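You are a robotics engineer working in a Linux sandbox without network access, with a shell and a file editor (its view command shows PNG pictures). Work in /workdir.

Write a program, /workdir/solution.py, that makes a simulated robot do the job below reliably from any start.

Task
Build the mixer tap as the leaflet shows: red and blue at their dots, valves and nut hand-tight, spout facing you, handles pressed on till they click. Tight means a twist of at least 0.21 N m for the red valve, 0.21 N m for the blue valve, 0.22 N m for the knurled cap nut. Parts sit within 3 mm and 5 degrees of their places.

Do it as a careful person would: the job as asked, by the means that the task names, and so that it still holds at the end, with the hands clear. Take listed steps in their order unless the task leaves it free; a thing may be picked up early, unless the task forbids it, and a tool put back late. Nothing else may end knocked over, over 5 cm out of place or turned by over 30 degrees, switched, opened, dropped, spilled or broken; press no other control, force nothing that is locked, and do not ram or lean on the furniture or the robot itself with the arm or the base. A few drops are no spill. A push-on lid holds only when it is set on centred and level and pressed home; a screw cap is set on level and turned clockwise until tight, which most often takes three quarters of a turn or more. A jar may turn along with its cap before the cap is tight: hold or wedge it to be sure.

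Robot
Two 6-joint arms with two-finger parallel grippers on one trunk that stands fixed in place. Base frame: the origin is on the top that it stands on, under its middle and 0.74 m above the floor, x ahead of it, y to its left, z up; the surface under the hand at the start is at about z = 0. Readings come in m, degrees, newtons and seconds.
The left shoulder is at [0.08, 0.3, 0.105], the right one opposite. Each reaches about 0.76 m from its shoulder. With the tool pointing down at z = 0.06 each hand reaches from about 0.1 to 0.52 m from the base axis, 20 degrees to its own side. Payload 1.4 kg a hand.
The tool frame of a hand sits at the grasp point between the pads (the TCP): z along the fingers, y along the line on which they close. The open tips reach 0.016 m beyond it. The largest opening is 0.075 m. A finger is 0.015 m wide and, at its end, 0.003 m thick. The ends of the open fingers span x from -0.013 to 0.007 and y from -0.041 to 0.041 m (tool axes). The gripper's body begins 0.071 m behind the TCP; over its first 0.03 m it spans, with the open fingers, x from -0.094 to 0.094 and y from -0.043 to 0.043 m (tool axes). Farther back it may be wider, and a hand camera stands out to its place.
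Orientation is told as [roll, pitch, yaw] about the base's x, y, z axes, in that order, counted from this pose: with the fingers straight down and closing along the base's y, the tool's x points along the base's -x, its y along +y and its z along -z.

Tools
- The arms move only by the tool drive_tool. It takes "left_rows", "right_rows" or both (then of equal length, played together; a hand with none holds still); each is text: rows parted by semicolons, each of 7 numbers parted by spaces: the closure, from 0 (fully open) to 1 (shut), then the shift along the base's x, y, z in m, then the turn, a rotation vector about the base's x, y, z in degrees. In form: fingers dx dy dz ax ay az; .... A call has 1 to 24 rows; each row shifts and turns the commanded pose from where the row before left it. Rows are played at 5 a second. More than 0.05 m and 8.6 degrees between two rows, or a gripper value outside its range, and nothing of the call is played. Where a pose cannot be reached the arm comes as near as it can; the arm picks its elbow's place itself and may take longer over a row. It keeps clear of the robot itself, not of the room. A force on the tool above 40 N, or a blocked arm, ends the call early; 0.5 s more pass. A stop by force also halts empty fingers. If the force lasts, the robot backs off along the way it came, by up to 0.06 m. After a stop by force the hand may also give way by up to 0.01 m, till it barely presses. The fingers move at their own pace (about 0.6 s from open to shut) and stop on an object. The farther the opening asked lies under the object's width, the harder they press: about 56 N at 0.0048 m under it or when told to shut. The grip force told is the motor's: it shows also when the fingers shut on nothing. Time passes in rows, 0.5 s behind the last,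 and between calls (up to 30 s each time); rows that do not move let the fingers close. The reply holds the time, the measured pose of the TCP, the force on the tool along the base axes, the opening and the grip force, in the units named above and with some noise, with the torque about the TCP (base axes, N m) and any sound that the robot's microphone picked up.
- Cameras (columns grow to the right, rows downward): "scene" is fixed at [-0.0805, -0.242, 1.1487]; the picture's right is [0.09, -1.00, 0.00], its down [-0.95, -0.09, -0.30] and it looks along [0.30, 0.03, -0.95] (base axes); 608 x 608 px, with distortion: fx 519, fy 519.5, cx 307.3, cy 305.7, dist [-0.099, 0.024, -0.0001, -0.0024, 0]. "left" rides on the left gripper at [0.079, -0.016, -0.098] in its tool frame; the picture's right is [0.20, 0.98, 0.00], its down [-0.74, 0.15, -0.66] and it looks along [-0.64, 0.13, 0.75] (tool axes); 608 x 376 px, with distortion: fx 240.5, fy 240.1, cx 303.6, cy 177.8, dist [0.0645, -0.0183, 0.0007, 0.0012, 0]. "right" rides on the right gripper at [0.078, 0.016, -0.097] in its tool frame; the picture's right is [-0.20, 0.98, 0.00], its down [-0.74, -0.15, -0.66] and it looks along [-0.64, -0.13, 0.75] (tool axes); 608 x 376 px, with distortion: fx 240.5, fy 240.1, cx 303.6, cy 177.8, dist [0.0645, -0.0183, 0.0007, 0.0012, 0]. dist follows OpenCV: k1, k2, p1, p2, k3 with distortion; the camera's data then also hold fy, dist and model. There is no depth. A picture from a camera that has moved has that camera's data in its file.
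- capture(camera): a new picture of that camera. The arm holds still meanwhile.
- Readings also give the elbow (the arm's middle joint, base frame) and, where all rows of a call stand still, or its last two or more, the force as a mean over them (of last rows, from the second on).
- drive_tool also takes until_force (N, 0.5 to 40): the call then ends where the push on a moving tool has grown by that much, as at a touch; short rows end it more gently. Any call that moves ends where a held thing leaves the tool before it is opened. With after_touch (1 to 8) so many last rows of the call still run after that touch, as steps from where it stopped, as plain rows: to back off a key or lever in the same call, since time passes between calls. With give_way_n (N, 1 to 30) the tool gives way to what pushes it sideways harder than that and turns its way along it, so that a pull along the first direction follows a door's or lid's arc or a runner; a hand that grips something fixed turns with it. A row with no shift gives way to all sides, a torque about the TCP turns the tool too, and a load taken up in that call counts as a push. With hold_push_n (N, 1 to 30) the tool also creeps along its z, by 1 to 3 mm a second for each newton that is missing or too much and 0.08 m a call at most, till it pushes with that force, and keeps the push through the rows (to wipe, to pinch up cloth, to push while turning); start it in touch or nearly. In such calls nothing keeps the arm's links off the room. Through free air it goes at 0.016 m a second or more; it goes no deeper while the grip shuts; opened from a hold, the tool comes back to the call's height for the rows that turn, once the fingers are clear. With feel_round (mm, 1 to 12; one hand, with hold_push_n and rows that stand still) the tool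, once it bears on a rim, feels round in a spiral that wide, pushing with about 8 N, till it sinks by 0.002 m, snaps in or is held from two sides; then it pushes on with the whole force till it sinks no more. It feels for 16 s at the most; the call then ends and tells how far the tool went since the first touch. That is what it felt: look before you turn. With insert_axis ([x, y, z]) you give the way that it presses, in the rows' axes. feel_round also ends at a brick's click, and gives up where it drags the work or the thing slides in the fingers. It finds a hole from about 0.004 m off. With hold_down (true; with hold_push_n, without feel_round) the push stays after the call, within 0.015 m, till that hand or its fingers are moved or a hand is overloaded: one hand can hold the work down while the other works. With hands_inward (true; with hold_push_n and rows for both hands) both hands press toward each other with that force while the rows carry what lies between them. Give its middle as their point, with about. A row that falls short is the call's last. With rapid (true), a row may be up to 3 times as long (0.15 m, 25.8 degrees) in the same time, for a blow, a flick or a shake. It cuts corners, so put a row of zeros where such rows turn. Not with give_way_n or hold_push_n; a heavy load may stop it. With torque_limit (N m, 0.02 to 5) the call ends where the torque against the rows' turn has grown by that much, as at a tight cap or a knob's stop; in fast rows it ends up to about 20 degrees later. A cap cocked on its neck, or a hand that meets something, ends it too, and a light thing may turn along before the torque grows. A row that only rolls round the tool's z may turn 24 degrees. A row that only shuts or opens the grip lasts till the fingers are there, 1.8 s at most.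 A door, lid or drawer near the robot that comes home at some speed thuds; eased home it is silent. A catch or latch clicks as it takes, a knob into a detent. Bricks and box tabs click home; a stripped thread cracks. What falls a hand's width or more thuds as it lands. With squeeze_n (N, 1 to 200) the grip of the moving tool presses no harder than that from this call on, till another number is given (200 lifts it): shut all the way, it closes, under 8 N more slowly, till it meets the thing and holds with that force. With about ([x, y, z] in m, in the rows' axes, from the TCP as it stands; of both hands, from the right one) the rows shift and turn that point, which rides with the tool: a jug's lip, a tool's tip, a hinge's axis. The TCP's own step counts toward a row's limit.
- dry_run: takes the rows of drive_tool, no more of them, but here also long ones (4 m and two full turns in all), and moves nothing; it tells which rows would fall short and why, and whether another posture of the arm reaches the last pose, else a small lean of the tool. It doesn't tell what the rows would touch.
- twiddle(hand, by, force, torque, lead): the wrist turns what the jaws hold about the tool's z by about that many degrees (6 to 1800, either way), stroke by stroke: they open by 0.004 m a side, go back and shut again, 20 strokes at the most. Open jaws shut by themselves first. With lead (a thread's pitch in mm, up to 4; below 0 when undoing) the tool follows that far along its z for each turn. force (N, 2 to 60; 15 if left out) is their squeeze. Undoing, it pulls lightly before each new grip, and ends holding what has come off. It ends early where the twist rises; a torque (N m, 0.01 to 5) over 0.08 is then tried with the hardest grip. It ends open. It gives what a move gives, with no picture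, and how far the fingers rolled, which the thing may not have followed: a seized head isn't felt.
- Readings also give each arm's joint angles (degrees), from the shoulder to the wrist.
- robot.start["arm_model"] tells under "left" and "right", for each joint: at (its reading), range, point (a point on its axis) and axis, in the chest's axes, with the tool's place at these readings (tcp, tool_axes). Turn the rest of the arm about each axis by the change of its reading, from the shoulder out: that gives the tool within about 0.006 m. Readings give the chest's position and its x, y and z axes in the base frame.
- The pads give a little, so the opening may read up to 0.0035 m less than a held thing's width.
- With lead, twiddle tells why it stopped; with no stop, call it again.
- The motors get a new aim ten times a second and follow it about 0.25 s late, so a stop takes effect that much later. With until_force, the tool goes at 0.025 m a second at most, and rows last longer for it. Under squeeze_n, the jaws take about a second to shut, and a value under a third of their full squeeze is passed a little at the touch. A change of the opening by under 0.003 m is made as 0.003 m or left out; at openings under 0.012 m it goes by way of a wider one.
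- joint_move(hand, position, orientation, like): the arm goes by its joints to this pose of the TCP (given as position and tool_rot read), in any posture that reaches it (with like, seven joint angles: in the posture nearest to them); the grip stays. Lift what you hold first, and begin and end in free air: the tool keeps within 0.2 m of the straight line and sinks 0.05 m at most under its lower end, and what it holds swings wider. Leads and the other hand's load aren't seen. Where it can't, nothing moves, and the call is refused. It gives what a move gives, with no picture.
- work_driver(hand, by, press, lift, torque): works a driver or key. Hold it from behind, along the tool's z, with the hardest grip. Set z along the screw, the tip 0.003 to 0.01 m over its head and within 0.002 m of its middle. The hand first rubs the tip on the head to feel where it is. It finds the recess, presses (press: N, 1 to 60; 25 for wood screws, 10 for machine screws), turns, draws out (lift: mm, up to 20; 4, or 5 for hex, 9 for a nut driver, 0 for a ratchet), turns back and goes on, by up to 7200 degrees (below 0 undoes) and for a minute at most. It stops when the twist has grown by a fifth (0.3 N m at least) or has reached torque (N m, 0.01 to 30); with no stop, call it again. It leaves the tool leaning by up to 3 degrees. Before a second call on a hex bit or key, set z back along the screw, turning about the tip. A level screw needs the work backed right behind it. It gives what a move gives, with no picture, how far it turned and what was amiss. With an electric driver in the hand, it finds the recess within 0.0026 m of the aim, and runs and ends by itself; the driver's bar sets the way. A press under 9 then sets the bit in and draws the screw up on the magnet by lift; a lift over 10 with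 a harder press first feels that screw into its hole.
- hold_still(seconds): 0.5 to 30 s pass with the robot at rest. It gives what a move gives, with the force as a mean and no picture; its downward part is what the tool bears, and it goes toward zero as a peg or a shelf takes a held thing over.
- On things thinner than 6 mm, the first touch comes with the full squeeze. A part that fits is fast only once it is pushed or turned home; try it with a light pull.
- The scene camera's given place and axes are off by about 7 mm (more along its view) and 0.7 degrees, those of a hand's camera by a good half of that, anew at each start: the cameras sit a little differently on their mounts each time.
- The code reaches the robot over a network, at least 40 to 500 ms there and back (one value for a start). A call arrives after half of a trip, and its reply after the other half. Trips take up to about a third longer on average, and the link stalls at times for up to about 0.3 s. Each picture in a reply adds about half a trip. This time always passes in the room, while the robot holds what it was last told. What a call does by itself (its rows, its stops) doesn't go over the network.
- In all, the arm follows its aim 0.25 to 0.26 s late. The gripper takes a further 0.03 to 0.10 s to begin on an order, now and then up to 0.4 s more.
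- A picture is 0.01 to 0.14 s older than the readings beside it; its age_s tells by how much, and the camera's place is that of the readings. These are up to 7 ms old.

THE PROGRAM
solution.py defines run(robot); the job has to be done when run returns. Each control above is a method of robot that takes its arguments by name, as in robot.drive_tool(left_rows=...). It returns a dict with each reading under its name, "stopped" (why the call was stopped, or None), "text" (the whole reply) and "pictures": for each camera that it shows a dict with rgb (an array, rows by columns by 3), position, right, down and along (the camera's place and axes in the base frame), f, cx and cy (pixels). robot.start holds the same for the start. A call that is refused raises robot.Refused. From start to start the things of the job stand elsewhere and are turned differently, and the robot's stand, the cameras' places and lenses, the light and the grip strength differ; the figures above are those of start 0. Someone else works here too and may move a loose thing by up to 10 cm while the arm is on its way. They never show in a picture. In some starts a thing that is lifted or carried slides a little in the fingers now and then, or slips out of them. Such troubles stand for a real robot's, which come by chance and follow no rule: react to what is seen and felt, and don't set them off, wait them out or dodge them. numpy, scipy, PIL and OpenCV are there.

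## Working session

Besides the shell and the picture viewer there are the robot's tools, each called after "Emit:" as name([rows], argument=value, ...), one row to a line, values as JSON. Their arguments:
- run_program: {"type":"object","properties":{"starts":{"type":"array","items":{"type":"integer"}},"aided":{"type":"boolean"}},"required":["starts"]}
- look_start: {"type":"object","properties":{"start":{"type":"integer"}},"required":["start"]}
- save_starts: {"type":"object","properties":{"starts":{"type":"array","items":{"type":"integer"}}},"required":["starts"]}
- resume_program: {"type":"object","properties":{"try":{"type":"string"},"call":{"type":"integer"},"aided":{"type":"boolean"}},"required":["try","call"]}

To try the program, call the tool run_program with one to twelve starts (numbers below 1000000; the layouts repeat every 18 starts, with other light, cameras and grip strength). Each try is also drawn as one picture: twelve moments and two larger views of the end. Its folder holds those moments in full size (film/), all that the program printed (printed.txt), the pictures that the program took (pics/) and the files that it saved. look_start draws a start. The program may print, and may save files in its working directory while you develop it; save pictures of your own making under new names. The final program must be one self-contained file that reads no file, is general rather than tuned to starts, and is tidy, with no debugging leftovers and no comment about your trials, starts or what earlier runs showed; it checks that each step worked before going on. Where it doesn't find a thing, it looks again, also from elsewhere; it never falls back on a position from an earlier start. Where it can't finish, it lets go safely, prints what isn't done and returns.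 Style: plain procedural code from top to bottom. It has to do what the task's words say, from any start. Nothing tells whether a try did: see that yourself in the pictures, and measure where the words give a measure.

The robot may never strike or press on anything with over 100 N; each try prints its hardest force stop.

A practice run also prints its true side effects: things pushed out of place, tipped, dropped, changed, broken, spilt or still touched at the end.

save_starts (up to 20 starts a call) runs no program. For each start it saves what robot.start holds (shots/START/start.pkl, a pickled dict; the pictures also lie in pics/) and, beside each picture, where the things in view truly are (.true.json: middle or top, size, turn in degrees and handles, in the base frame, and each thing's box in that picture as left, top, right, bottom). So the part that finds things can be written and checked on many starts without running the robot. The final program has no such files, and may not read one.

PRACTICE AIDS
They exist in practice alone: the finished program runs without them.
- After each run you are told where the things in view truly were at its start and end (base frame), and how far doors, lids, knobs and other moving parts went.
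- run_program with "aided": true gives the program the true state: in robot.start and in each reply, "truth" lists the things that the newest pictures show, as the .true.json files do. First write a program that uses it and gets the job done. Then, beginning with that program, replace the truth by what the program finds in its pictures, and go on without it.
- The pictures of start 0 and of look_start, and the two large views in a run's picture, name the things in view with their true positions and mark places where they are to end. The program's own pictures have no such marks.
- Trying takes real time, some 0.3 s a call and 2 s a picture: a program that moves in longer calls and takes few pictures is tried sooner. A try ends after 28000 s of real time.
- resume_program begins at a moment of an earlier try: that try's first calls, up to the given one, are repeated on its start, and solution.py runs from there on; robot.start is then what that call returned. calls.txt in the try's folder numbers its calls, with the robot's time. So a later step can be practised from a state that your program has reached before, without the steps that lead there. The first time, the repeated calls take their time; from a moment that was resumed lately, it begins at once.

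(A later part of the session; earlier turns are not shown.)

```bash
cd /workdir && cat src/i_steps.py; cat t9.py; cat dev_head.py
```

```text
# ---------------------------------------------------------------- putting parts on the tap

def step(name, site, seat, entry, clear, stop, rest=None, pinch=False):
    """Heights of a part's foot: at its seat, where it meets its pin, over the pin's tip, and where it is let go.

    rest is where it then lies, if it has to be screwed or pressed to its seat.
    A ring that has only a low edge to guide it is centred by a pinch.
    """
    return Record(kind=KINDS[name], site=np.array([*site, 0.0]), seat=seat, entry=entry, clear=clear, stop=stop,
                  rest=rest or seat, pinch=pinch)


POST = (0, 0)
STEPS = (
    [step("washer", at, SOCKET_TOP, BOSS_TOP, BOSS_TOP, SOCKET_TOP, pinch=True) for at in SOCKETS.values()]
    + [step(colour + " valve", at, 70.2, BOSS_TOP, BOSS_TOP, 74.3, 75) for colour, at in SOCKETS.items()]
    + [step("shroud", at, 62.6, 87, 132, 62.6) for at in SOCKETS.values()]
    + [step("small ring", at, 109.5, 132, 132, 118) for at in SOCKETS.values()]
    + [step("large ring", POST, 62.6, POST_TOP, STUD_TOP, 72), step("spout", POST, 66.7, POST_TOP, STUD_TOP, 66.7),
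       step("large ring", POST, 115.3, STUD_TOP, STUD_TOP, 118, pinch=True),
       step("nut", POST, 118.5, STUD_TOP, STUD_TOP, 127, 127)]
    + [step(colour + " handle", at, 113.7, 132, 132, 120, 115) for colour, at in SOCKETS.items()])
SPOUT_STEP, NUT_STEP = STEPS[9], STEPS[11]
SPOUT_YAWS = 180 + np.array([0, -15, 15, -30, 30, -45, 45, -60, 60])


def part_pose(job, height, yaw=180):
    return shift(job.site + height * UP) @ spin(2, yaw)


def goal_poses(job):
    return part_pose(job, job.stop, SPOUT_YAWS if job.kind.symmetry == 1 else np.arange(0, 360, 10))


def hover_height(job):
    return job.clear + 12 - job.stop


def assembly(without=None):
    """The outline of the tap with the parts that are on it."""
    forms = [(TAP, np.eye(4))] + [(item.kind.form, item.pose) for item in S.things if item.fitted and item is not without]
    return Record(edges=np.concatenate([moved_lines(form.edges, pose) for form, pose in forms]),
                  sides=np.concatenate([moved_lines(form.sides, pose) for form, pose in forms]),
                  solids=np.concatenate([moved_solids(form.solids, pose) for form, pose in forms]))


def locate_tap(view, job, item):
    """Where the tap seems to be from here, by the arm's readings; the item may hide some of it."""
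    form, hiding = assembly(item), moved_solids(item.kind.form.solids, item.pose)
    pose, _ = best_pose(view, form, shift(grid(*[np.arange(-6, 6.1)] * 2, (-3, 0, 3))), hiding)
    found = fit([view], form, pose, [1.5, 1.5, 1.5, 3, 3, 2], shift(job.site + job.entry * UP), hiding, np.eye(4))
    note("tap", found.match, found.count, found.x)  #D
    keep(view, "tap", [("tap", found.pose)])  #D
    return found.pose if found.match > 0.4 and found.count > 40 else np.eye(4)


def sight(job, afresh=False):
    """Looks at the held part and the tap; returns where the tap seems to be."""
    view = look()
    S.held.pose = view.tool @ S.hold
    tap = locate_tap(view, job, S.held)
    measure_hold(view, moved_solids(assembly(S.held).solids, tap), afresh)
    assist(view, tap)  #D
    return tap


def held_pose(tap):
    """The held part's pose in the tap's frame."""
    return inverse(tap) @ tool() @ S.hold


def line_up(job, tap, height, yaw, offset, across, tries):
    """Holds the part upright with its foot at this height over its place."""
    settle(tap @ shift(offset) @ part_pose(job, height, yaw) @ inverse(S.hold), origin(S.hold), across, 2, tries)


def best_aim(ray, stops):
    """How far aside to aim a part that has stopped at these points, counted from the mouth of its place.

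    What the camera tells of a held part is least sure along its ray.
    """
    noise = np.random.default_rng(0).normal(size=(2000, 4))
    errors = np.resize([0.8, 0.8, 0.8, 2.4], (2000, 1)) * noise[:, :3] + 2.2 * noise[:, 3:] * ray

    def chances(aims):
        return np.exp(-0.5 * (length((aims[:, None] - errors)[..., :2]) / 1.1) ** 2)

    if not stops:
        return np.zeros(3)
    odds = np.prod(1 - 0.8 * chances(np.array(stops)), axis=0)
    odds *= 0.05 + np.exp(-0.5 * ((np.mean(stops, axis=0)[2] + 1 - errors[:, 2]) / 1.6) ** 2)
    aims = grid(*[np.arange(-5, 5.1, 0.5)] * 2, [0])
    return aims[np.argmax(chances(aims) @ odds)]


def peck(job, tap, leeway):
    """Lowers the held part; tells whether it got into its place, and where it first stopped, counted from the mouth."""
    thin, inside = job.kind.height < 6, max(job.entry - 6, job.stop + 1.5)
    lag = lower(held_pose(tap)[2, 3] - max(inside - 2.5, job.stop - 1.5), 5)
    stop = origin(held_pose(tap)) - job.site - job.entry * UP
    note("pecked", stop, "inside", inside - job.entry)  #D
    if held_pose(tap)[2, 3] < inside + leeway:
        if lag < 4 or not thin:
            lag += lower(held_pose(tap)[2, 3] - job.stop - 5, 7 - max(lag, 0), 8)
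            lag += lower(held_pose(tap)[2, 3] - job.stop + 3 * (not thin), 5 if thin else 6)
        tap = sight(job)
        note("inserted", origin(held_pose(tap)) - job.site, tilt(held_pose(tap)), "lag", lag)  #D
        if held_pose(tap)[2, 3] < max(job.entry - 4, job.stop + 4):
            if thin and lag > 3:
                nudge((lag - 1) * UP)
            return True, stop
    nudge((max(job.entry + 4 - held_pose(tap)[2, 3], 4) + max(lag, 5)) * UP)
    return False, stop


def insert(job):
    """Lowers the held part onto its pin or into its hole, and tries a little aside where it meets the edge.

    A washer that is held by its wall is let go just above its seat, since a finger is in its hole.
    """
    place = placing_pose(goal_poses(job), hover_height(job))
    yaw = yaw_of(place @ S.hold)
    travel(joints_for(lifted(place, hover_height(job))))
    tap = sight(job, True)
    line_up(job, tap, job.clear + 6, yaw, np.zeros(3), 1.5, 2)
    ray = unit(origin(tool() @ S.hold) - origin(tool() @ CAMERA_MOUNT))
    stops = []
    while len(stops) < 12:
        offset = best_aim(ray, stops)
        if job.clear > job.entry:
            line_up(job, tap, job.entry + 5, yaw, offset, 1.5, 2)
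        tap = sight(job, len(stops) % 3 == 2)
        line_up(job, tap, job.entry + (2 if S.grip.aside else 3), yaw, offset, 0.6, 6)
        note("peck", offset[0], offset[1], origin(held_pose(tap)) - job.site - job.entry * UP)  #D
        went_in, stop = (True, None) if S.grip.aside else peck(job, tap, min(0.7 * len(stops), 1.4) * job.pinch)
        if went_in:
            S.held.fitted = job
            let_go(max(job.clear + FINGER_TIP + 10 - tool()[2, 3], 20))
            return
        stops.append(stop)
    raise Failed("the %s did not go into its place" % job.kind.name)


def centre_ring(job, item):
    """Pinches a ring lightly across its last grip, so that it drops over the edge that it may hang on."""
    width = job.kind.grips[0].width
    grip = grip_at(job.kind.height / 2, width, 4)
    across = azimuth(-tool()[:3, 0]) + np.array([90, -90, 75, -75, 105, -105, 60, -60])
    poses = np.concatenate([part_pose(job, job.seat, across) @ grasp(grip, lean) for lean in range(-20, 31, 5)])
    costs = place_costs(poses, 22, width + 4, nearby(obstacles(item), job.site))
    costs += np.resize(abs(wrap(2 * (across - across[0]))) / 30, len(poses))
    note("pinch", costs.min(), joints_for(poses[costs.argmin()]))  #D
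    if np.isfinite(costs.min()):
        set_opening(width + 12)
        travel(joints_for(lifted(poses[costs.argmin()], 22)))
        settle(locate_tap(look(), job, item) @ poses[costs.argmin()], FINGER_TIP * UP, 0.7, 1, 7)
        set_opening(0, squeeze_n=5)
        note("pinched", S.opening)  #D
        set_opening(width + 12)
        withdraw(25)


def likely_seats(job, yaw):
    """Groups of poses in which a part may lie on its place: at any height, askew or swivelled."""
    seats = [part_pose(job, z, yaw) for z in np.arange(job.seat - 3, job.clear + 3, 1.0)]
    if job.pinch:
        seats += [part_pose(job, job.seat + rise, heading) @ shift([off, 0, 0]) @ spin(1, slope)
                  for heading in range(0, 360, 30) for off, slope, rise in ((3, 6, 2), (4.5, 12, 1.5), (5, 18, 1), (7, 25, 0))]
    if job.kind.symmetry == 1:
        seats += [part_pose(job, job.seat, yaw + swivel) for swivel in (-50, -25, 25, 50)]
    turns = spin(2, np.arange(-14, 14.1, 1.5) if job.kind.symmetry else [0])
    return [((shift(grid(*[(-1, 0, 1)] * 2, [0])) @ seat)[:, None] @ turns).reshape(-1, 4, 4) for seat in seats]


def measure_fitted(job, item):
    """Measures how a part sits on the tap; returns where the tap seems to be and how well the part shows."""
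    view, sort = look(), job.kind
    tap = locate_tap(view, job, item)
    hiding = moved_solids(assembly(item).solids, tap)
    poses = [best_pose(view, sort.form, tap @ seats, hiding) for seats in likely_seats(job, yaw_of(item.pose))]
    pose = max(poses, key=lambda best: best[1] - 0.08 * (tilt(inverse(tap) @ best[0]) > 1))[0]
    lean = 1 if sort.symmetry == 1 else 4
    found = fit([view], sort.form, pose, [lean, lean, 3, 0.7, 0.7, 1.5], None, hiding, None, (2, 1.5, 1.5))
    item.pose = inverse(tap) @ scored(view, sort, found, hiding).pose
    note("fitted", sort.name, found.score, found.match, found.share, origin(item.pose) - job.site - job.seat * UP, "tilt", tilt(item.pose), "yaw", yaw_of(item.pose))  #D
    keep(view, "fitted", [(sort.name, found.pose)])  #D
    truth_of(item)  #D
    return tap, found.score


def look_from(place, points):
    """Brings the camera as near to a place as it can get with these points in its picture."""
    q = lookouts()
    seen, _, eyes = in_sight(q, points)
    travel(q[np.argmin(length(origin(eyes) - place) + 600 * (1 - seen.mean(1)) + 0.1 * abs(q - S.q).max(1))])


def check_seat(job, item):
    """Makes sure, from a second side if need be, that a part lies level and low enough on its place."""
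    least, across, slope = (0.5, 2.4, 5) if job.kind.name == "washer" else (0.25, 3.5, 7)
    for side in (None, (-110, 0, 240), (-60, 90, 240)):
        if side:
            look_from(job.site + side, job.site + grid((-30, 30), (-30, 30), (job.seat, job.clear)))
        _, score = measure_fitted(job, item)
        off = origin(item.pose) - job.site - job.rest * UP
        if score > least and length(off[:2]) < across and off[2] < 5 and tilt(item.pose) < slope:
            return
    item.fitted = None
    if score < 0.25:
        forget(item)
        S.lost_at = job.site - [20, 0, 0]
    raise Failed("the %s does not sit in its place" % job.kind.name)


# ---------------------------------------------------------------- screwing, swivelling and pressing

TIGHT = 0.45  # N m as the motors tell it: the twist that is asked for, and the joints' friction on top
TUBE_GRIP = grip_at(62, 15, 7, shift([92, 0, 0]))


def plan_strokes(job, item):
    """The pose of the hand, on the part, from which it can turn it farthest, and that angle."""
    grip, best = job.kind.grips[0], None
    headings = bearing(job.site) + np.arange(90, -106, -5)
    blocks = nearby(obstacles(item), job.site)
    for lean in (0, 5, 10, 15, 20, 26, 32, 40):
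        poses = part_pose(job, (job.seat + job.stop) / 2, headings) @ grasp(grip, lean)
        good = np.isfinite(pose_costs(poses, 6, grip.width + 12, blocks)) & (abs(joints_for(poses)[:, 5]) < 106)
        for usable, run_of in itertools.groupby(range(len(good)), good.__getitem__):
            places = list(run_of)
            if usable and len(places) > 7 and (best is None or len(places) - 0.4 * lean > best[0]):
                best = len(places) - 0.4 * lean, poses[places[0]], 5.0 * (len(places) - 4)
    if best is None:
        raise Failed("there is no room to turn the %s" % job.kind.name)
    return best[1:]


def turn(centre, angle, step, **options):
    """Turns the hand about an upright axis; counterclockwise from above."""
    angles = np.linspace(0, angle, int(abs(angle) / step) + 2)
    path = joints_for(shift(centre) @ spin(2, angles) @ shift(-centre) @ tool())
    return play(path[:np.argmax(np.r_[np.isnan(path).any(1), True])], **options)


def turned_from(pose):
    """How far the hand has turned clockwise from a pose."""
    return (yaw_of(pose @ inverse(tool())) + 60) % 360 - 60


def stroke_down(centre, stroke):
    """Turns the gripped part clockwise, by small steps once it resists; tells whether it got tight."""
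    start, twists = tool(), [0.0]
    if turn(centre, -stroke, 6, torque_limit=0.25):
        return False
    while turned_from(start) < stroke and len(twists) < stroke / 2 and S.opening > 5:
        turn(centre, -3, 4)
        twists.append(S.reading["right_moment"][2])
        if min(twists[-2:]) > TIGHT:
            note("twists", twists[-12:])  #D
            return True
    note("twists", len(twists), max(twists))  #D
    return False


def screw_down(job, item):
    """Turns a part clockwise, stroke by stroke, until it is tight."""
    start, stroke = plan_strokes(job, item)
    grip = job.kind.grips[0]
    width, rise = grip.width, job.kind.height - grip.point[2] + grip.reach + 10
    note("strokes", stroke, 180 - tilt(start), joints_for(start))  #D
    set_opening(width + 12)
    travel(joints_for(raised(start, rise)))
    for _ in range(int(3200 / stroke)):
        tap = locate_tap(look(), job, item)
        centre = carry(tap, job.site)
        settle(tap @ start, np.zeros(3), 1, 1, 3)
        set_opening(0, squeeze_n=200)
        if abs(S.opening - width) > 4:
            raise Failed("the %s was not gripped" % job.kind.name)
        nudge(-1.5 * UP)
        tight = stroke_down(centre, stroke)
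        note("stroke", turned_from(tap @ start), tight, S.opening, S.reading["right_moment"], origin(inverse(tap) @ tool()) - job.site)  #D
        set_opening(width + 12)
        if tight:
            withdraw(rise)
            item.pose = part_pose(job, job.seat)
            return
        turn(centre, turned_from(tap @ start), 7.5)
    raise Failed("the %s did not get tight" % job.kind.name)


def swivel(job, item, tap):
    """Takes the spout by its tube and turns it toward the robot."""
    goal = part_pose(job, job.seat)
    holds = np.array([grasp(TUBE_GRIP, lean, heading) for heading in (0, 180) for lean in range(-30, 41, 10)])
    blocks = nearby(obstacles(item), job.site) + blocks_of(item)[:1]
    costs = sum(place_costs(pose @ holds, 30, 30, blocks) for pose in (item.pose, goal))
    if not np.isfinite(costs.min()):
        raise Failed("there is no room to swivel the spout")
    hold = holds[costs.argmin()]
    set_opening(34)
    travel(joints_for(lifted(tap @ item.pose @ hold, 30)))
    settle(tap @ item.pose @ hold, np.zeros(3), 1.5, 1.5, 3)
    set_opening(0, squeeze_n=20)
    turn(carry(tap, job.site), wrap(180 - yaw_of(item.pose)), 1.5)
    settle(tap @ goal @ hold, np.zeros(3), 1, 5, 3)
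    note("swivelled", S.opening, S.reading["right_force"])  #D
    item.pose = goal
    set_opening(34)
    withdraw(35)


def aim_spout(job, item, slack):
    """Swivels the spout until it faces the robot; tells whether it had to be moved."""
    moved = False
    for tries in range(7):
        pose, aside = item.pose, S.chance.normal(0, 30, 3) * (tries > 0)
        look_from(carry(pose, [70, 0, 220]) + aside, carry(pose, [(x, 0, z) for x, z in TUBE_PATH] + [(-25, 0, 50)]))
        tap, score = measure_fitted(job, item)
        item.pose = part_pose(job, job.seat, yaw_of(item.pose)) if score > 0.35 else pose
        if score > 0.35:
            if abs(wrap(180 - yaw_of(item.pose))) < slack:
                return moved
            swivel(job, item, tap)
            moved = True
    raise Failed("the spout does not face the robot")


def press_home(job, item):
    """Presses on a handle's cap with the shut fingers until it clicks."""
    blocks = nearby(obstacles(item), job.site)
    top = job.seat + job.kind.height + 2
    poses = np.array([part_pose(job, top, bearing(job.site)) @ grasp(grip_at(0, 0, 0), lean) for lean in range(10, 41, 5)])
    pose = poses[np.argmax(np.isfinite(pose_costs(poses, 10, 0, blocks)))]
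    set_opening(0, squeeze_n=20)
    travel(joints_for(raised(pose, 25)))
    settle(lifted(locate_tap(look(), job, item) @ pose, 4), FINGER_TIP * UP, 1, 2, 3)
    for pushes in range(1, 21):
        went = nudge(-7 * UP, 3.6)
        note("press", carry(tool(), FINGER_TIP * UP) - job.site, S.reading["right_force"], said())  #D
        clicked = any(sound in S.reading["text"] for sound in ("snap", "click"))
        if clicked or not went or S.reading["right_force"][2] > 36:
            break
    nudge(7 * pushes * went * UP)
    withdraw(40)
    set_opening(50)
    if not clicked:
        raise Failed("the %s did not click" % job.kind.name)


def body(robot):
    if not hasattr(S,'q'): begin(robot);raise_hands();persist(get_ready)
    if S.lost_at is None: S.lost_at=np.zeros(3)
    if not hasattr(S,'done'): persist(prepare);S.done=0;checkpoint('prep')
    while S.done<len(STEPS):
        job=STEPS[S.done];note('=== STEP',S.done,job.kind.name)
        persist(fit_part,job);S.done+=1;checkpoint('s%d'%S.done)
    persist(keep_spout_aimed);persist(park);print('all done')
# ---- development harness
import pickle,time,traceback,os,io,base64,zlib
np.set_printoptions(precision=2,suppress=True,linewidth=220)
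LOG=io.StringIO()
def note(*a):
    print('[%d]'%getattr(getattr(S,'robot',None),'count',0),*[round(float(x),2) if isinstance(x,(float,np.floating)) else x for x in a],file=LOG)
Record.score=1.0;S.slack=0;S.first_views=[];S.first_places=[];S.first_busy=0;S.in_vain=[]
class Spy:
    def __init__(s,robot,count=0): s._r=robot;s.count=count;s.start=robot.start;s.Refused=robot.Refused;s.log=[];s.truth=robot.start.get('truth')
    def __getattr__(s,name):
        def f(**kw):
            r=getattr(s._r,name)(**kw);s.count+=1
            if r.get('truth'): s.truth=r['truth']
            l={k:v for k,v in r.items() if k!='pictures'};l['pictures']={k:{a:b for a,b in c.items() if a!='rgb'} for k,c in (r.get('pictures') or {}).items()}
            s.log.append(dict(n=s.count,name=name,kw=kw,reply=l,errors=getattr(S,'errors',None),foot=getattr(S,'foot_guess',None)));return r
        return f
class Pk(pickle.Pickler):
    def persistent_id(s,o):
        if isinstance(o,Record) and hasattr(o,'grips'): return ('kind',o.name)
        if isinstance(o,Record) and hasattr(o,'seat'): return ('job',STEPS.index(o))
        if o is Record: return ('cls','')
class Un(pickle.Unpickler):
    def persistent_load(s,p): return Record if p[0]=='cls' else STEPS[p[1]] if p[0]=='job' else {**KINDS,'tray':TRAY,'rest':REST}[p[1]]
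def checkpoint(name):
    d={k:v for k,v in vars(S).items() if k not in ('robot','first_views')}
    d['reading']={k:v for k,v in d['reading'].items() if k!='pictures'}
    v=d.get('open_view')
    if v: d['open_view']=Record(free=v.free,lens=v.lens,dist=v.dist)
    with open('cp_%s.pkl'%name,'wb') as f: Pk(f).dump((S.robot.count,d))
    note('checkpoint',name)
def dev_run(robot,body,state=None):
    t0=time.time();c0=time.process_time();count=0;S.clutter=[];S.lost_at=np.zeros(3);S.tried=[];S.chance=np.random.default_rng(0);S.first_views=[];S.first_places=[];S.first_busy=0;S.in_vain=[]
    if state: count,d=Un(io.BytesIO(zlib.decompress(base64.b64decode(state)))).load();vars(S).update(d)
    spy=Spy(robot,count);S.robot=spy
    try: body(spy)
    except Exception: e=traceback.format_exc();note(e);print(e[-900:])
    finally:
        print('calls',spy.count,'real %.0f cpu %.0f'%(time.time()-t0,time.process_time()-c0))
        pickle.dump(spy.log,open('calls.pkl','wb'));open('log.txt','w').write(LOG.getvalue());pickle.dump(KEPT,open('kept.pkl','wb'))
KEPT=[]
def keep(view,tag,items):
    KEPT.append(dict(call=view.call,tag=tag,items=items,hold=getattr(S,'hold',None),truth=S.robot.truth,held=S.held.kind.name if S.held else None,things=[(i.kind.name,i.pose,bool(i.fitted)) for i in S.things]))

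exec(open('/workdir/dev_truth.py').read())
ASSIST=False
def said(): return [l for l in S.reading['text'].split('\n') if not l.startswith(('left','right','chest','t:'))]
def truth_near(sort,pose):
    est=carry(pose,sort.middle if sort.name!='spout' else SPOUT_MID);T=[t for t in truth_things(S.robot.truth or []) if t[0]==sort.name]
    return est,(min(T,key=lambda t:length(t[1]-est)) if T else None)
def truth_of(item):
    est,t=truth_near(item.kind,item.pose)
    if t: note('   TRUE',t[1],'est-true',est-t[1],'tilt',t[3],'yaw',t[2])
def assist(view,tap):
    P=held_pose(tap);est,t=truth_near(S.held.kind,P)
    if t:
        ray=unit(est-origin(inverse(tap)@view.eye));d=(est-t[1])@ray
        note('   HELD est-true',est-t[1],'along ray %.1f'%d,'tilt %.1f true %s'%(tilt(P),t[3]))
        if ASSIST and S.held.kind.name!='spout': S.hold=inverse(view.tool)@tap@shift(-d*ray)@P
SPOUT_MID=[54,0,38]
```

```bash
cd /workdir && cat src/f_find.py
```

```text
# ---------------------------------------------------------------- finding the loose things

MAP_X, MAP_Y = np.arange(-360, 301, 2.0), np.arange(-350, 401, 2.0)
PLACES = grid(MAP_X[::2], MAP_Y[::2], [20])
OTHER_KIT = 337  # the y beyond which things belong to the kit next to this one
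NEAR = shift(grid(*[np.arange(-4.5, 4.6, 1.5)] * 2, [0]))


def tones(rgb):
    """Redness, blueness and brightness on a log scale, counted from the table's."""
    r, g, b = np.moveaxis(np.log(rgb + np.float32(6)), -1, 0)
    return np.stack([r - g, b - g, g], axis=-1) - S.table_tone


def has_colour(rgb, colour):
    red, blue, light = np.moveaxis(tones(rgb), -1, 0)
    plain = blue - red > 0.27
    return {"plain": plain, "grey": (blue - red > 0.36) & (light < 0.3) & (light > -0.7) & (blue > 0.2),
            "white": plain & (light > 0.1), "black": (light < -0.55) & (blue > -0.25),
            "red": (red > 0.3) & (blue > -0.05), "blue": (blue > 0.55) & (red < -0.3),
            "brass": (blue < -0.2) | (light > 0.4)}[colour]


def uncovered(view, solids):
    """The free part of a picture without what these cylinders cover."""
    free = view.free.copy()
    circle = rim(1, 0)[:, :2]
    for solid in solids:
        across = circle @ np.linalg.svd((solid[3:6] - solid[:3])[None])[2][1:] * (solid[6] + 2)
        local = carry(inverse(view.eye), np.r_[solid[:3] + across, solid[3:6] + across])
        if local[:, 2].max() > 20:
            cv2.fillConvexPoly(free, cv2.convexHull(pixels(view, local).clip(-3000, 3000).astype(np.int32)), 0)
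    return free


def table_map(views):
    """The table from above: at each place the middle one of the colours that the pictures show there."""
    places = grid(MAP_X, MAP_Y, [8])
    layers = np.full((len(views), len(places), 3), np.inf, np.float32)
    for layer, view in zip(layers, views):
        uv = project(view, places)
        seen = (sample(uncovered(view, TAP_SOLIDS), uv, cv2.INTER_NEAREST) > 0) & (length(places - origin(view.eye)) < 430)
        layer[seen] = sample(view.rgb, uv[seen])
    count = np.isfinite(layers[..., 0]).sum(0)
    layers.sort(axis=0)
    middle = np.nan_to_num(layers[np.maximum(count - 1, 0) // 2, np.arange(len(places))], posinf=0)
    return middle.reshape(len(MAP_X), len(MAP_Y), 3), (count > 0).reshape(len(MAP_X), len(MAP_Y))


def find_slab(evidence, half, yaws, border=(8, 8, 8)):
    """The pose of the rectangle that is most marked on the map inside and least along its border."""
    reach = int(max(half) / 2) + 12
    offsets = grid(*[np.arange(-reach, reach + 1) * 2.0] * 2, [0])
    best, best_score = None, 0.0
    for yaw in yaws:
        x, y, _ = carry(spin(2, -yaw), offsets).T
        inside = (abs(x) < half[0]) & (abs(y) < half[1])
        around = (x > -half[0] - border[0]) & (x < half[0] + border[1]) & (abs(y) < half[1] + border[2]) & ~inside
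        kernel = (inside / inside.sum() - around / around.sum()).reshape(2 * reach + 1, -1)
        scores = cv2.filter2D(evidence.astype(np.float32), -1, kernel, borderType=cv2.BORDER_CONSTANT)
        i, j = np.unravel_index(scores.argmax(), scores.shape)
        if scores[i, j] > best_score:
            best, best_score = shift([MAP_X[i], MAP_Y[j], 0]) @ spin(2, yaw), scores[i, j]
    note("slab", half, best_score, numbers(best))  #D
    return best if best_score > 0.4 else None


def circle_seeds(view, free, radii, height):
    """Where level circles of these radii and this height may lie, by the votes of the picture's edges."""
    field = edge_map(view)
    strength = length(field) * free
    rows, columns = np.nonzero(strength > 0.25)
    angle = np.arctan2(field[rows, columns, 1], field[rows, columns, 0]) / 2
    uv = np.c_[columns, rows]
    if len(uv) == 0:
        return np.zeros((0, 3))
    points = on_level(view, uv, height)
    along = on_level(view, uv + np.c_[-np.sin(angle), np.cos(angle)], height) - points
    weights = strength[rows, columns] * np.minimum(length(along), 3) * (length(points - origin(view.eye)) < 400)
    normal = np.cross(unit(along), UP)
    votes = sum(np.histogram2d(*(points + way * r * normal)[:, :2].T, (MAP_X, MAP_Y), weights=weights)[0]
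                for r in radii for way in (1, -1))
    votes = cv2.GaussianBlur(votes, (0, 0), 0.7)
    peaks = np.argwhere((votes == cv2.dilate(votes, np.ones((7, 7)))) & (votes > 0.12 * sum(radii)))
    peaks = peaks[np.argsort(-votes[tuple(peaks.T)])[:60]]
    return np.c_[MAP_X[peaks[:, 0]] + 1, MAP_Y[peaks[:, 1]] + 1, np.full(len(peaks), height)]


def colour_seeds(view, free, colour, height, smallest, largest):
    mask = has_colour(cv2.GaussianBlur(view.rgb, (0, 0), 0.8), colour) & (free > 0)
    points = [(on_level(view, uv, height)[0], uv, area) for uv, area in zip(*blobs(mask))]
    return [point for point, uv, area in points if smallest < patch_radius(view, uv, area, point) < largest]


def paint_share(view, sort, pose):
    """How much of a thing's marked points shows the colours that it should."""
    shares = []
    for colour, points in sort.paint:
        uv = project(view, carry(pose, points))
        uv = uv[is_free(view, uv)]
        shares.append(has_colour(sample(view.rgb, uv), colour).mean() if len(uv) else 0.7)
    return np.mean(shares)


def peg_seats():
    return [carry(tray.pose, [x, y, PEG_SEAT]) for tray in known("tray") for x, y, _ in PEGS]


def grounded(sort, pose):
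    """A standing part, whose outline tells little of its distance, set on what it stands on."""
    for seat in peg_seats() * (sort.height < 6):
        if length(origin(pose) - seat) < 11:
            return shift(seat)
    level = min(sort.supports, key=lambda support: abs(support - pose[2, 3]))
    if tilt(pose) < 11 and pose[2, 3] < level + min(sort.height, 8):
        return shift([pose[0, 3], pose[1, 3], level]) @ spin(2, yaw_of(pose))
    return pose


def likeliest(view, sort, poses, hiding):
    return max((best_pose(view, sort.form, NEAR @ pose, hiding) for pose in poses), key=lambda best: best[1])[0]


def judge(view, sort, poses, hiding):
    """Fits a thing at the best of some poses and scores how well the picture bears it out."""
    pose = likeliest(view, sort, poses, hiding)
    lean, up = (0.2, 0.15) if sort.falls and tilt(pose) < 12 else (3, 2)
    found = fit([view], sort.form, pose, [lean, lean, 8, 4, 4, up], shift(carry(pose, sort.middle)), hiding,
                reaches=(3, 2, 1.5, 1.5))
    return scored(view, sort, found, hiding)


def scored(view, sort, found, hiding):
    """Adds to a fit how much of the thing shows, and how well its edges and its colours agree with the picture."""
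    points, ways = seen_outline(view, sort.form, found.pose, hiding)
    found.share = len(points) / max(len(outline(sort.form, origin(inverse(found.pose) @ view.eye))[0]), 1)
    found.edges = found.evidence = 0.0
    if len(points) > 7:
        scores, uv = edge_scores(view, points, ways), project(view, points)
        crowding = np.exp(-0.02 * length(uv[:, None] - uv) ** 2).sum(1)
        found.edges, found.evidence = scores.mean(), np.sum((scores - 0.15) / crowding)
    paint = 0.7 if sort.falls and tilt(found.pose) > 40 else paint_share(view, sort, found.pose)
    found.score = found.edges * min(0.25 + paint, 1)
    return found


def lying(point, level, yaws):
    """Poses of a part on its side with this level of its axis at the point."""
    return shift(point) @ spin(2, yaws) @ spin(1, 90) @ shift([0, 0, -level])


def supports(point):
    """The heights at which a thing could rest at this place."""
    inside = MAP_X[0] < point[0] < MAP_X[-1] and MAP_Y[0] < point[1] < OTHER_KIT
    if not inside or distances(point, S.leaflet + [pillar(origin(arm_foot(S.errors)), 70, 900)]).min() < 0:
        return []
    levels = [0]
    for item in S.things:
        if item.kind.name in SLABS:
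            outside = (abs(carry(inverse(item.pose), point)[:2]) - SLABS[item.kind.name]).max()
            if outside < 6:
                levels = levels[:int(outside > -12)] + [item.kind.height]
    return levels


def guesses(view, free, sort):
    """Groups of poses, one group for each place in the picture where such a thing may be."""
    groups = []
    for support in sort.supports:
        if sort.name.endswith("valve"):
            found = [lying(point, 25, np.arange(0, 360, 12))
                     for point in colour_seeds(view, free, sort.colour, support + 15.3, 9, 30)]
            found += [[shift(point - 25 * UP)] for point in colour_seeds(view, free, sort.colour, support + 25, 9, 30)]
        elif sort.name.endswith("handle"):
            found = [shift(point - 28 * UP) @ spin(2, np.arange(0, 90, 8))
                     for point in colour_seeds(view, free, sort.colour, support + 28, 4, 12)]
        else:
            found = [shift(point - sort.top * UP) @ spin(2, np.arange(0, 360, 7 if sort.symmetry else 360))
                     for point in circle_seeds(view, free, sort.radii, support + sort.top)]
        groups += [poses for poses in found if support in supports(carry(poses[0], sort.middle))][:4]
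    return groups + [[shift(seat)] for seat in peg_seats() if sort.height < 6 and is_free(view, project(view, seat))]


def nearest_views(views, point):
    showing = [view for view in views if is_free(view, project(view, point))]
    return sorted(showing, key=lambda view: length(origin(view.eye) - point))[:8]


def polished(views, sort, pose, hiding):
    """The pose near this one that fits all pictures at once, for a fallen thing that may lean on something."""
    views = nearest_views(views, carry(pose, sort.middle))
    noise = np.random.default_rng(0).normal(size=(1201, 6))
    noise[600] = 0
    for turn_by, shift_by, blur in ((12, 5, 2.5), (10, 3, 2), (6, 2, 1.5), (4, 1.2, 1.2), (2, 0.7, 1), (1, 0.4, 1)):
        pivot = shift(carry(pose, balls_of(sort)[:, :3].mean(0)))
        poses = pivot @ motion(noise * np.repeat([turn_by, shift_by], 3)) @ inverse(pivot) @ pose
        pose = poses[np.argmax(sum(pose_scores(blurred(view, blur), sort.form, poses, hiding) for view in views))]
    return pose


def agreement(views, sort, pose, hiding):
    """Fits a thing in all pictures that should show it; returns its mean pose and its mean score."""
    middle = carry(pose, sort.middle)
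    finds = [(v, judge(v, sort, [pose], hiding)) for v in nearest_views(views, middle)]
    finds = [(found, found.share**2 * (150 / max(length(origin(v.eye) - middle), 150)) ** 2)
             for v, found in finds if found.share > 0.4]
    if not finds:
        return pose, 0.0
    scores, weights = np.array([found.score for found, _ in finds]), np.array([weight for _, weight in finds])
    pivot = shift(middle)
    moves = numbers(inverse(pivot) @ np.array([found.pose for found, _ in finds]) @ inverse(pose) @ pivot)
    move = np.average(moves, axis=0, weights=weights * np.maximum(scores, 0.01) ** 4)
    return pivot @ motion(move) @ inverse(pivot) @ pose, scores @ weights / (weights.sum() + 0.05)


def standing_finds(views, sort, hiding):
    return [judge(view, sort, poses, hiding)
            for view in views for poses in guesses(view, uncovered(view, hiding), sort)]


def busy_map(views, hiding):
    """How many edges that no known thing explains the pictures show over each place on the table."""
    total, count = np.zeros(len(PLACES)), np.ones(len(PLACES))
    for view in views:
        free, uv = uncovered(view, hiding), project(view, PLACES)
        seen = (sample(free, uv, cv2.INTER_NEAREST) > 0) & (length(PLACES - origin(view.eye)) < 380)
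        total += sample(cv2.GaussianBlur(length(edge_map(view)) * free, (0, 0), 4), uv) * seen
        count += seen
    return cv2.GaussianBlur((total / count).reshape(len(MAP_X[::2]), -1), (0, 0), 2)


def busy_places(views, hiding):
    """The places where something unknown shows that was not there at first."""
    busy = busy_map(views, hiding) - 0.7 * S.first_busy
    peaks = np.flatnonzero((busy == cv2.dilate(busy, np.ones((11, 11)))) & (busy > 0.025))
    return [place for place in PLACES[peaks[np.argsort(-busy.ravel()[peaks])]] if supports(place)][:7]


def toppled_finds(views, sort, hiding):
    """Fits a part on its side or on its head round each place that shows something unknown."""
    finds = []
    for place in busy_places(views, hiding):
        showing = [v for v in views if is_free(v, project(v, place + 15 * NEAR[:, :3, 3] / 4.5)).all()
                   and not hidden(place[None], origin(v.eye), TAP_SOLIDS, -10)[0]]
        for view in sorted(showing, key=lambda v: length((origin(v.eye) - place) * [1, 1, 0.5]))[:2]:
            soft = blurred(view, 1.5)
            for slope, roll in sort.falls:
                fallen = lifted(laid(sort, slope, roll), max(supports(place)))
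                reaches = abs(carry(fallen, balls_of(sort)[:, :3])[:, :2]).max(0) + 6
                offsets = shift(grid(*[np.arange(-reach, reach, 3) for reach in reaches], [0]))
                tries = [best_pose(soft, sort.form, shift(place * [1, 1, 0]) @ spin(2, yaw) @ offsets @ fallen, hiding)
                         for yaw in np.arange(0, 360 if slope < 150 else 90, 7.5)]
                poses = [pose for pose, _ in sorted(tries, key=lambda t: -t[1])[:3]]
                if not sort.symmetry:
                    poses.append(poses[0] @ shift(sort.height * UP) @ spin(1, 180))
                finds += [judge(view, sort, [pose], hiding) for pose in poses]
    return finds


def candidates(views, sort, finder):
    """The poses at which the pictures may show a thing of this kind, with their scores, the likeliest first."""
    hiding = screens()
    finds = [found for found in finder(views, sort, hiding) if found.score > 0.15 and found.share > 0.45]
    poses = []
    for found in sorted(finds, key=lambda f: -f.score * min(f.share, 0.8)):
        if all(length(carry(found.pose, sort.form.solids[-1, 3:6]) - carry(p, sort.form.solids[-1, 3:6])) > 9 for p in poses):
            poses.append(found.pose)
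    return sorted((agreement(views, sort, pose, hiding) for pose in poses[:7]), key=lambda c: -c[1])


def find_furnishings(views):
    """Finds the leaflet, the tray, the spout's rest and the near edge of the other kit on a map of the table."""
    picture, seen = table_map(views)
    S.table_tone = S.table_tone + np.median(tones(picture[seen]), axis=0)
    leaflet = find_slab(has_colour(picture, "white") & seen, (8, 215), np.arange(-20, 21), (10, 0, 12))
    if leaflet is not None:
        S.leaflet = leaflet_blocks(leaflet, 222)
    grey = has_colour(picture, "grey") & seen
    for sort in (TRAY, REST):
        yaw = sum(yaw_of(item.pose) for item in known(sort.name))
        pose = find_slab(grey, SLABS[sort.name], yaw + np.arange(-45, 46) * (2 if sort is REST else 1))
        if pose is not None:
            S.things = [item for item in S.things if item.kind is not sort] + [thing(sort, pose)]
            grey &= (distances(grid(MAP_X, MAP_Y, [0]), blocks_of(S.things[-1])[-1:]) > 8).reshape(grey.shape)
    other = cv2.morphologyEx((has_colour(picture, "plain") | ~seen).astype(np.uint8), cv2.MORPH_OPEN, np.ones((5, 5)))
    places = grid(MAP_X[::4], MAP_Y[::4], [0])[other[::4, ::4].ravel() > 0]
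    places = places[(abs(places[:, 1] - 342) < 22) & (abs(places[:, 0]) < 200)]
    slabs = [b for item in S.things if item.kind.name in SLABS for b in blocks_of(item)]
    S.clutter = [pillar(place, 5, 55) for place in places[distances(places, S.leaflet + slabs).min(1) > 14]]


def missing(sort):
    return sum(job.kind is sort for job in STEPS) - sum(item.kind is sort for item in S.things)


def is_decoy(sort, pose, score):
    """Whether what looks like a part is an empty holder on the tray, or something else that was there at first."""
    middle = carry(pose, sort.middle)
    if sort.falls and sort.symmetry != 1 and any(length((middle - seat)[:2]) < 18 for seat in peg_seats()):
        return True
    if sort.falls and S.first_views and middle[1] > OTHER_KIT - 20:
        return True
    return (all(length(middle - place) > 35 for place in S.first_places)
            and agreement(S.first_views, sort, pose, TAP_SOLIDS)[1] > 0.7 * score)


def doubts(sort, pose):
    """How often a part of this kind has been reached for in vain at this place."""
    return sum(name == sort.name and length(place - carry(pose, sort.middle)) < 15 for name, place in S.in_vain)


def add_things(views, sort, finders, least):
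    """Notes the missing things of a kind that the pictures show."""
    found = [pair for finder in finders if missing(sort) for pair in candidates(views, sort, finder)]
    for pose, score in sorted(found, key=lambda pair: -pair[1] * 0.75 ** doubts(sort, pair[0])):
        others = [carry(item.pose, item.kind.middle) for item in S.things if item.kind.name in KINDS]
        alone = all(length(carry(pose, sort.middle) - other) > 22 for other in others)
        note("  candidate", sort.name, score, alone, numbers(pose)) if len(finders) > 1 and missing(sort) else 0  #D
        if (missing(sort) and alone and score * 0.75 ** doubts(sort, pose) > least
                and not is_decoy(sort, pose, score)):
            pose = polished(views, sort, pose, screens()) if S.first_views else pose
            note("polished", tilt(pose), numbers(pose))  #D
            S.things.append(thing(sort, grounded(sort, pose), score=score))
            S.clutter = [b for b in S.clutter if distances(np.array([*b[:2], 0]), blocks_of(S.things[-1])).min() > 12]
            note("found", sort.name, score, numbers(pose))  #D
            truth_of(S.things[-1]) if len(S.first_places) else 0  #D


def take_stock(views, strictness):
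    """Brings the list of the things on the table up to date."""
    find_furnishings(views)
    for item in [item for item in S.things if item.kind.name in KINDS and not item.fitted]:
        if agreement(views, item.kind, item.pose, screens(item))[1] < 0.6 * min(item.kind.least, item.score):
            S.things.remove(item)
    for sort in KINDS.values():
        add_things(views, sort, [standing_finds] * (not S.first_views), sort.least)
    for sort in KINDS.values():
        add_things(views, sort, [standing_finds] + [toppled_finds] * bool(sort.falls), strictness * sort.least)
    for rest, spout in zip(known("rest"), known("spout")):
        if length(origin(rest.pose) - origin(spout.pose)) < 130 and rest.pose[:3, 0] @ spout.pose[:3, 0] < 0:
            rest.pose = rest.pose @ spin(2, 180)
    if not S.first_views and not any(missing(sort) for sort in KINDS.values()):
        S.first_views, S.first_busy = views, busy_map(views, screens())
        S.first_places = [carry(item.pose, item.kind.middle) for item in S.things if item.kind.name in KINDS]


def survey(centre, radius, most):
    """Pictures that show each place on the table within the radius twice."""
    cells = grid(np.arange(-340, 281, 35), np.arange(-335, 331, 35), [20])
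    foot = origin(arm_foot(S.errors))
    cells = cells[(length((cells - centre)[:, :2]) < radius) & (length(cells - foot) > 100) & (length(cells - foot) < 660)
                  & (cells[:, 0] > foot[0] - 30) & (distances(cells, ROOM + S.leaflet).min(1) > 0)]
    q = lookouts()
    q = q[S.chance.random(len(q)) < 0.7]
    seen, distance, eyes = in_sight(q, cells)
    seen &= (distance < 380) & ((eyes[:, 2, 3, None] - 20) / distance > 0.6)
    useful = seen.sum(1) > 0.2 * seen.sum(1).max()
    q, seen, eyes = q[useful], seen[useful], eyes[useful]
    seen &= ~np.array([hidden(cells, origin(eye), TAP_SOLIDS, -8) for eye in eyes])
    need, chosen, views = np.full(len(cells), 2), [], []
    while len(chosen) < most and (seen @ need**2).max() > 1:
        best = np.argmax(seen @ need**2)
        chosen.append(q[best])
        need = np.maximum(need - seen[best], 0)
        seen[abs(q - q[best]).max(1) < 25] = False
    while chosen:
        if try_travel(chosen.pop(np.argmin([abs(goal - S.q).max() for goal in chosen]))):
            views.append(look())
    return views
```

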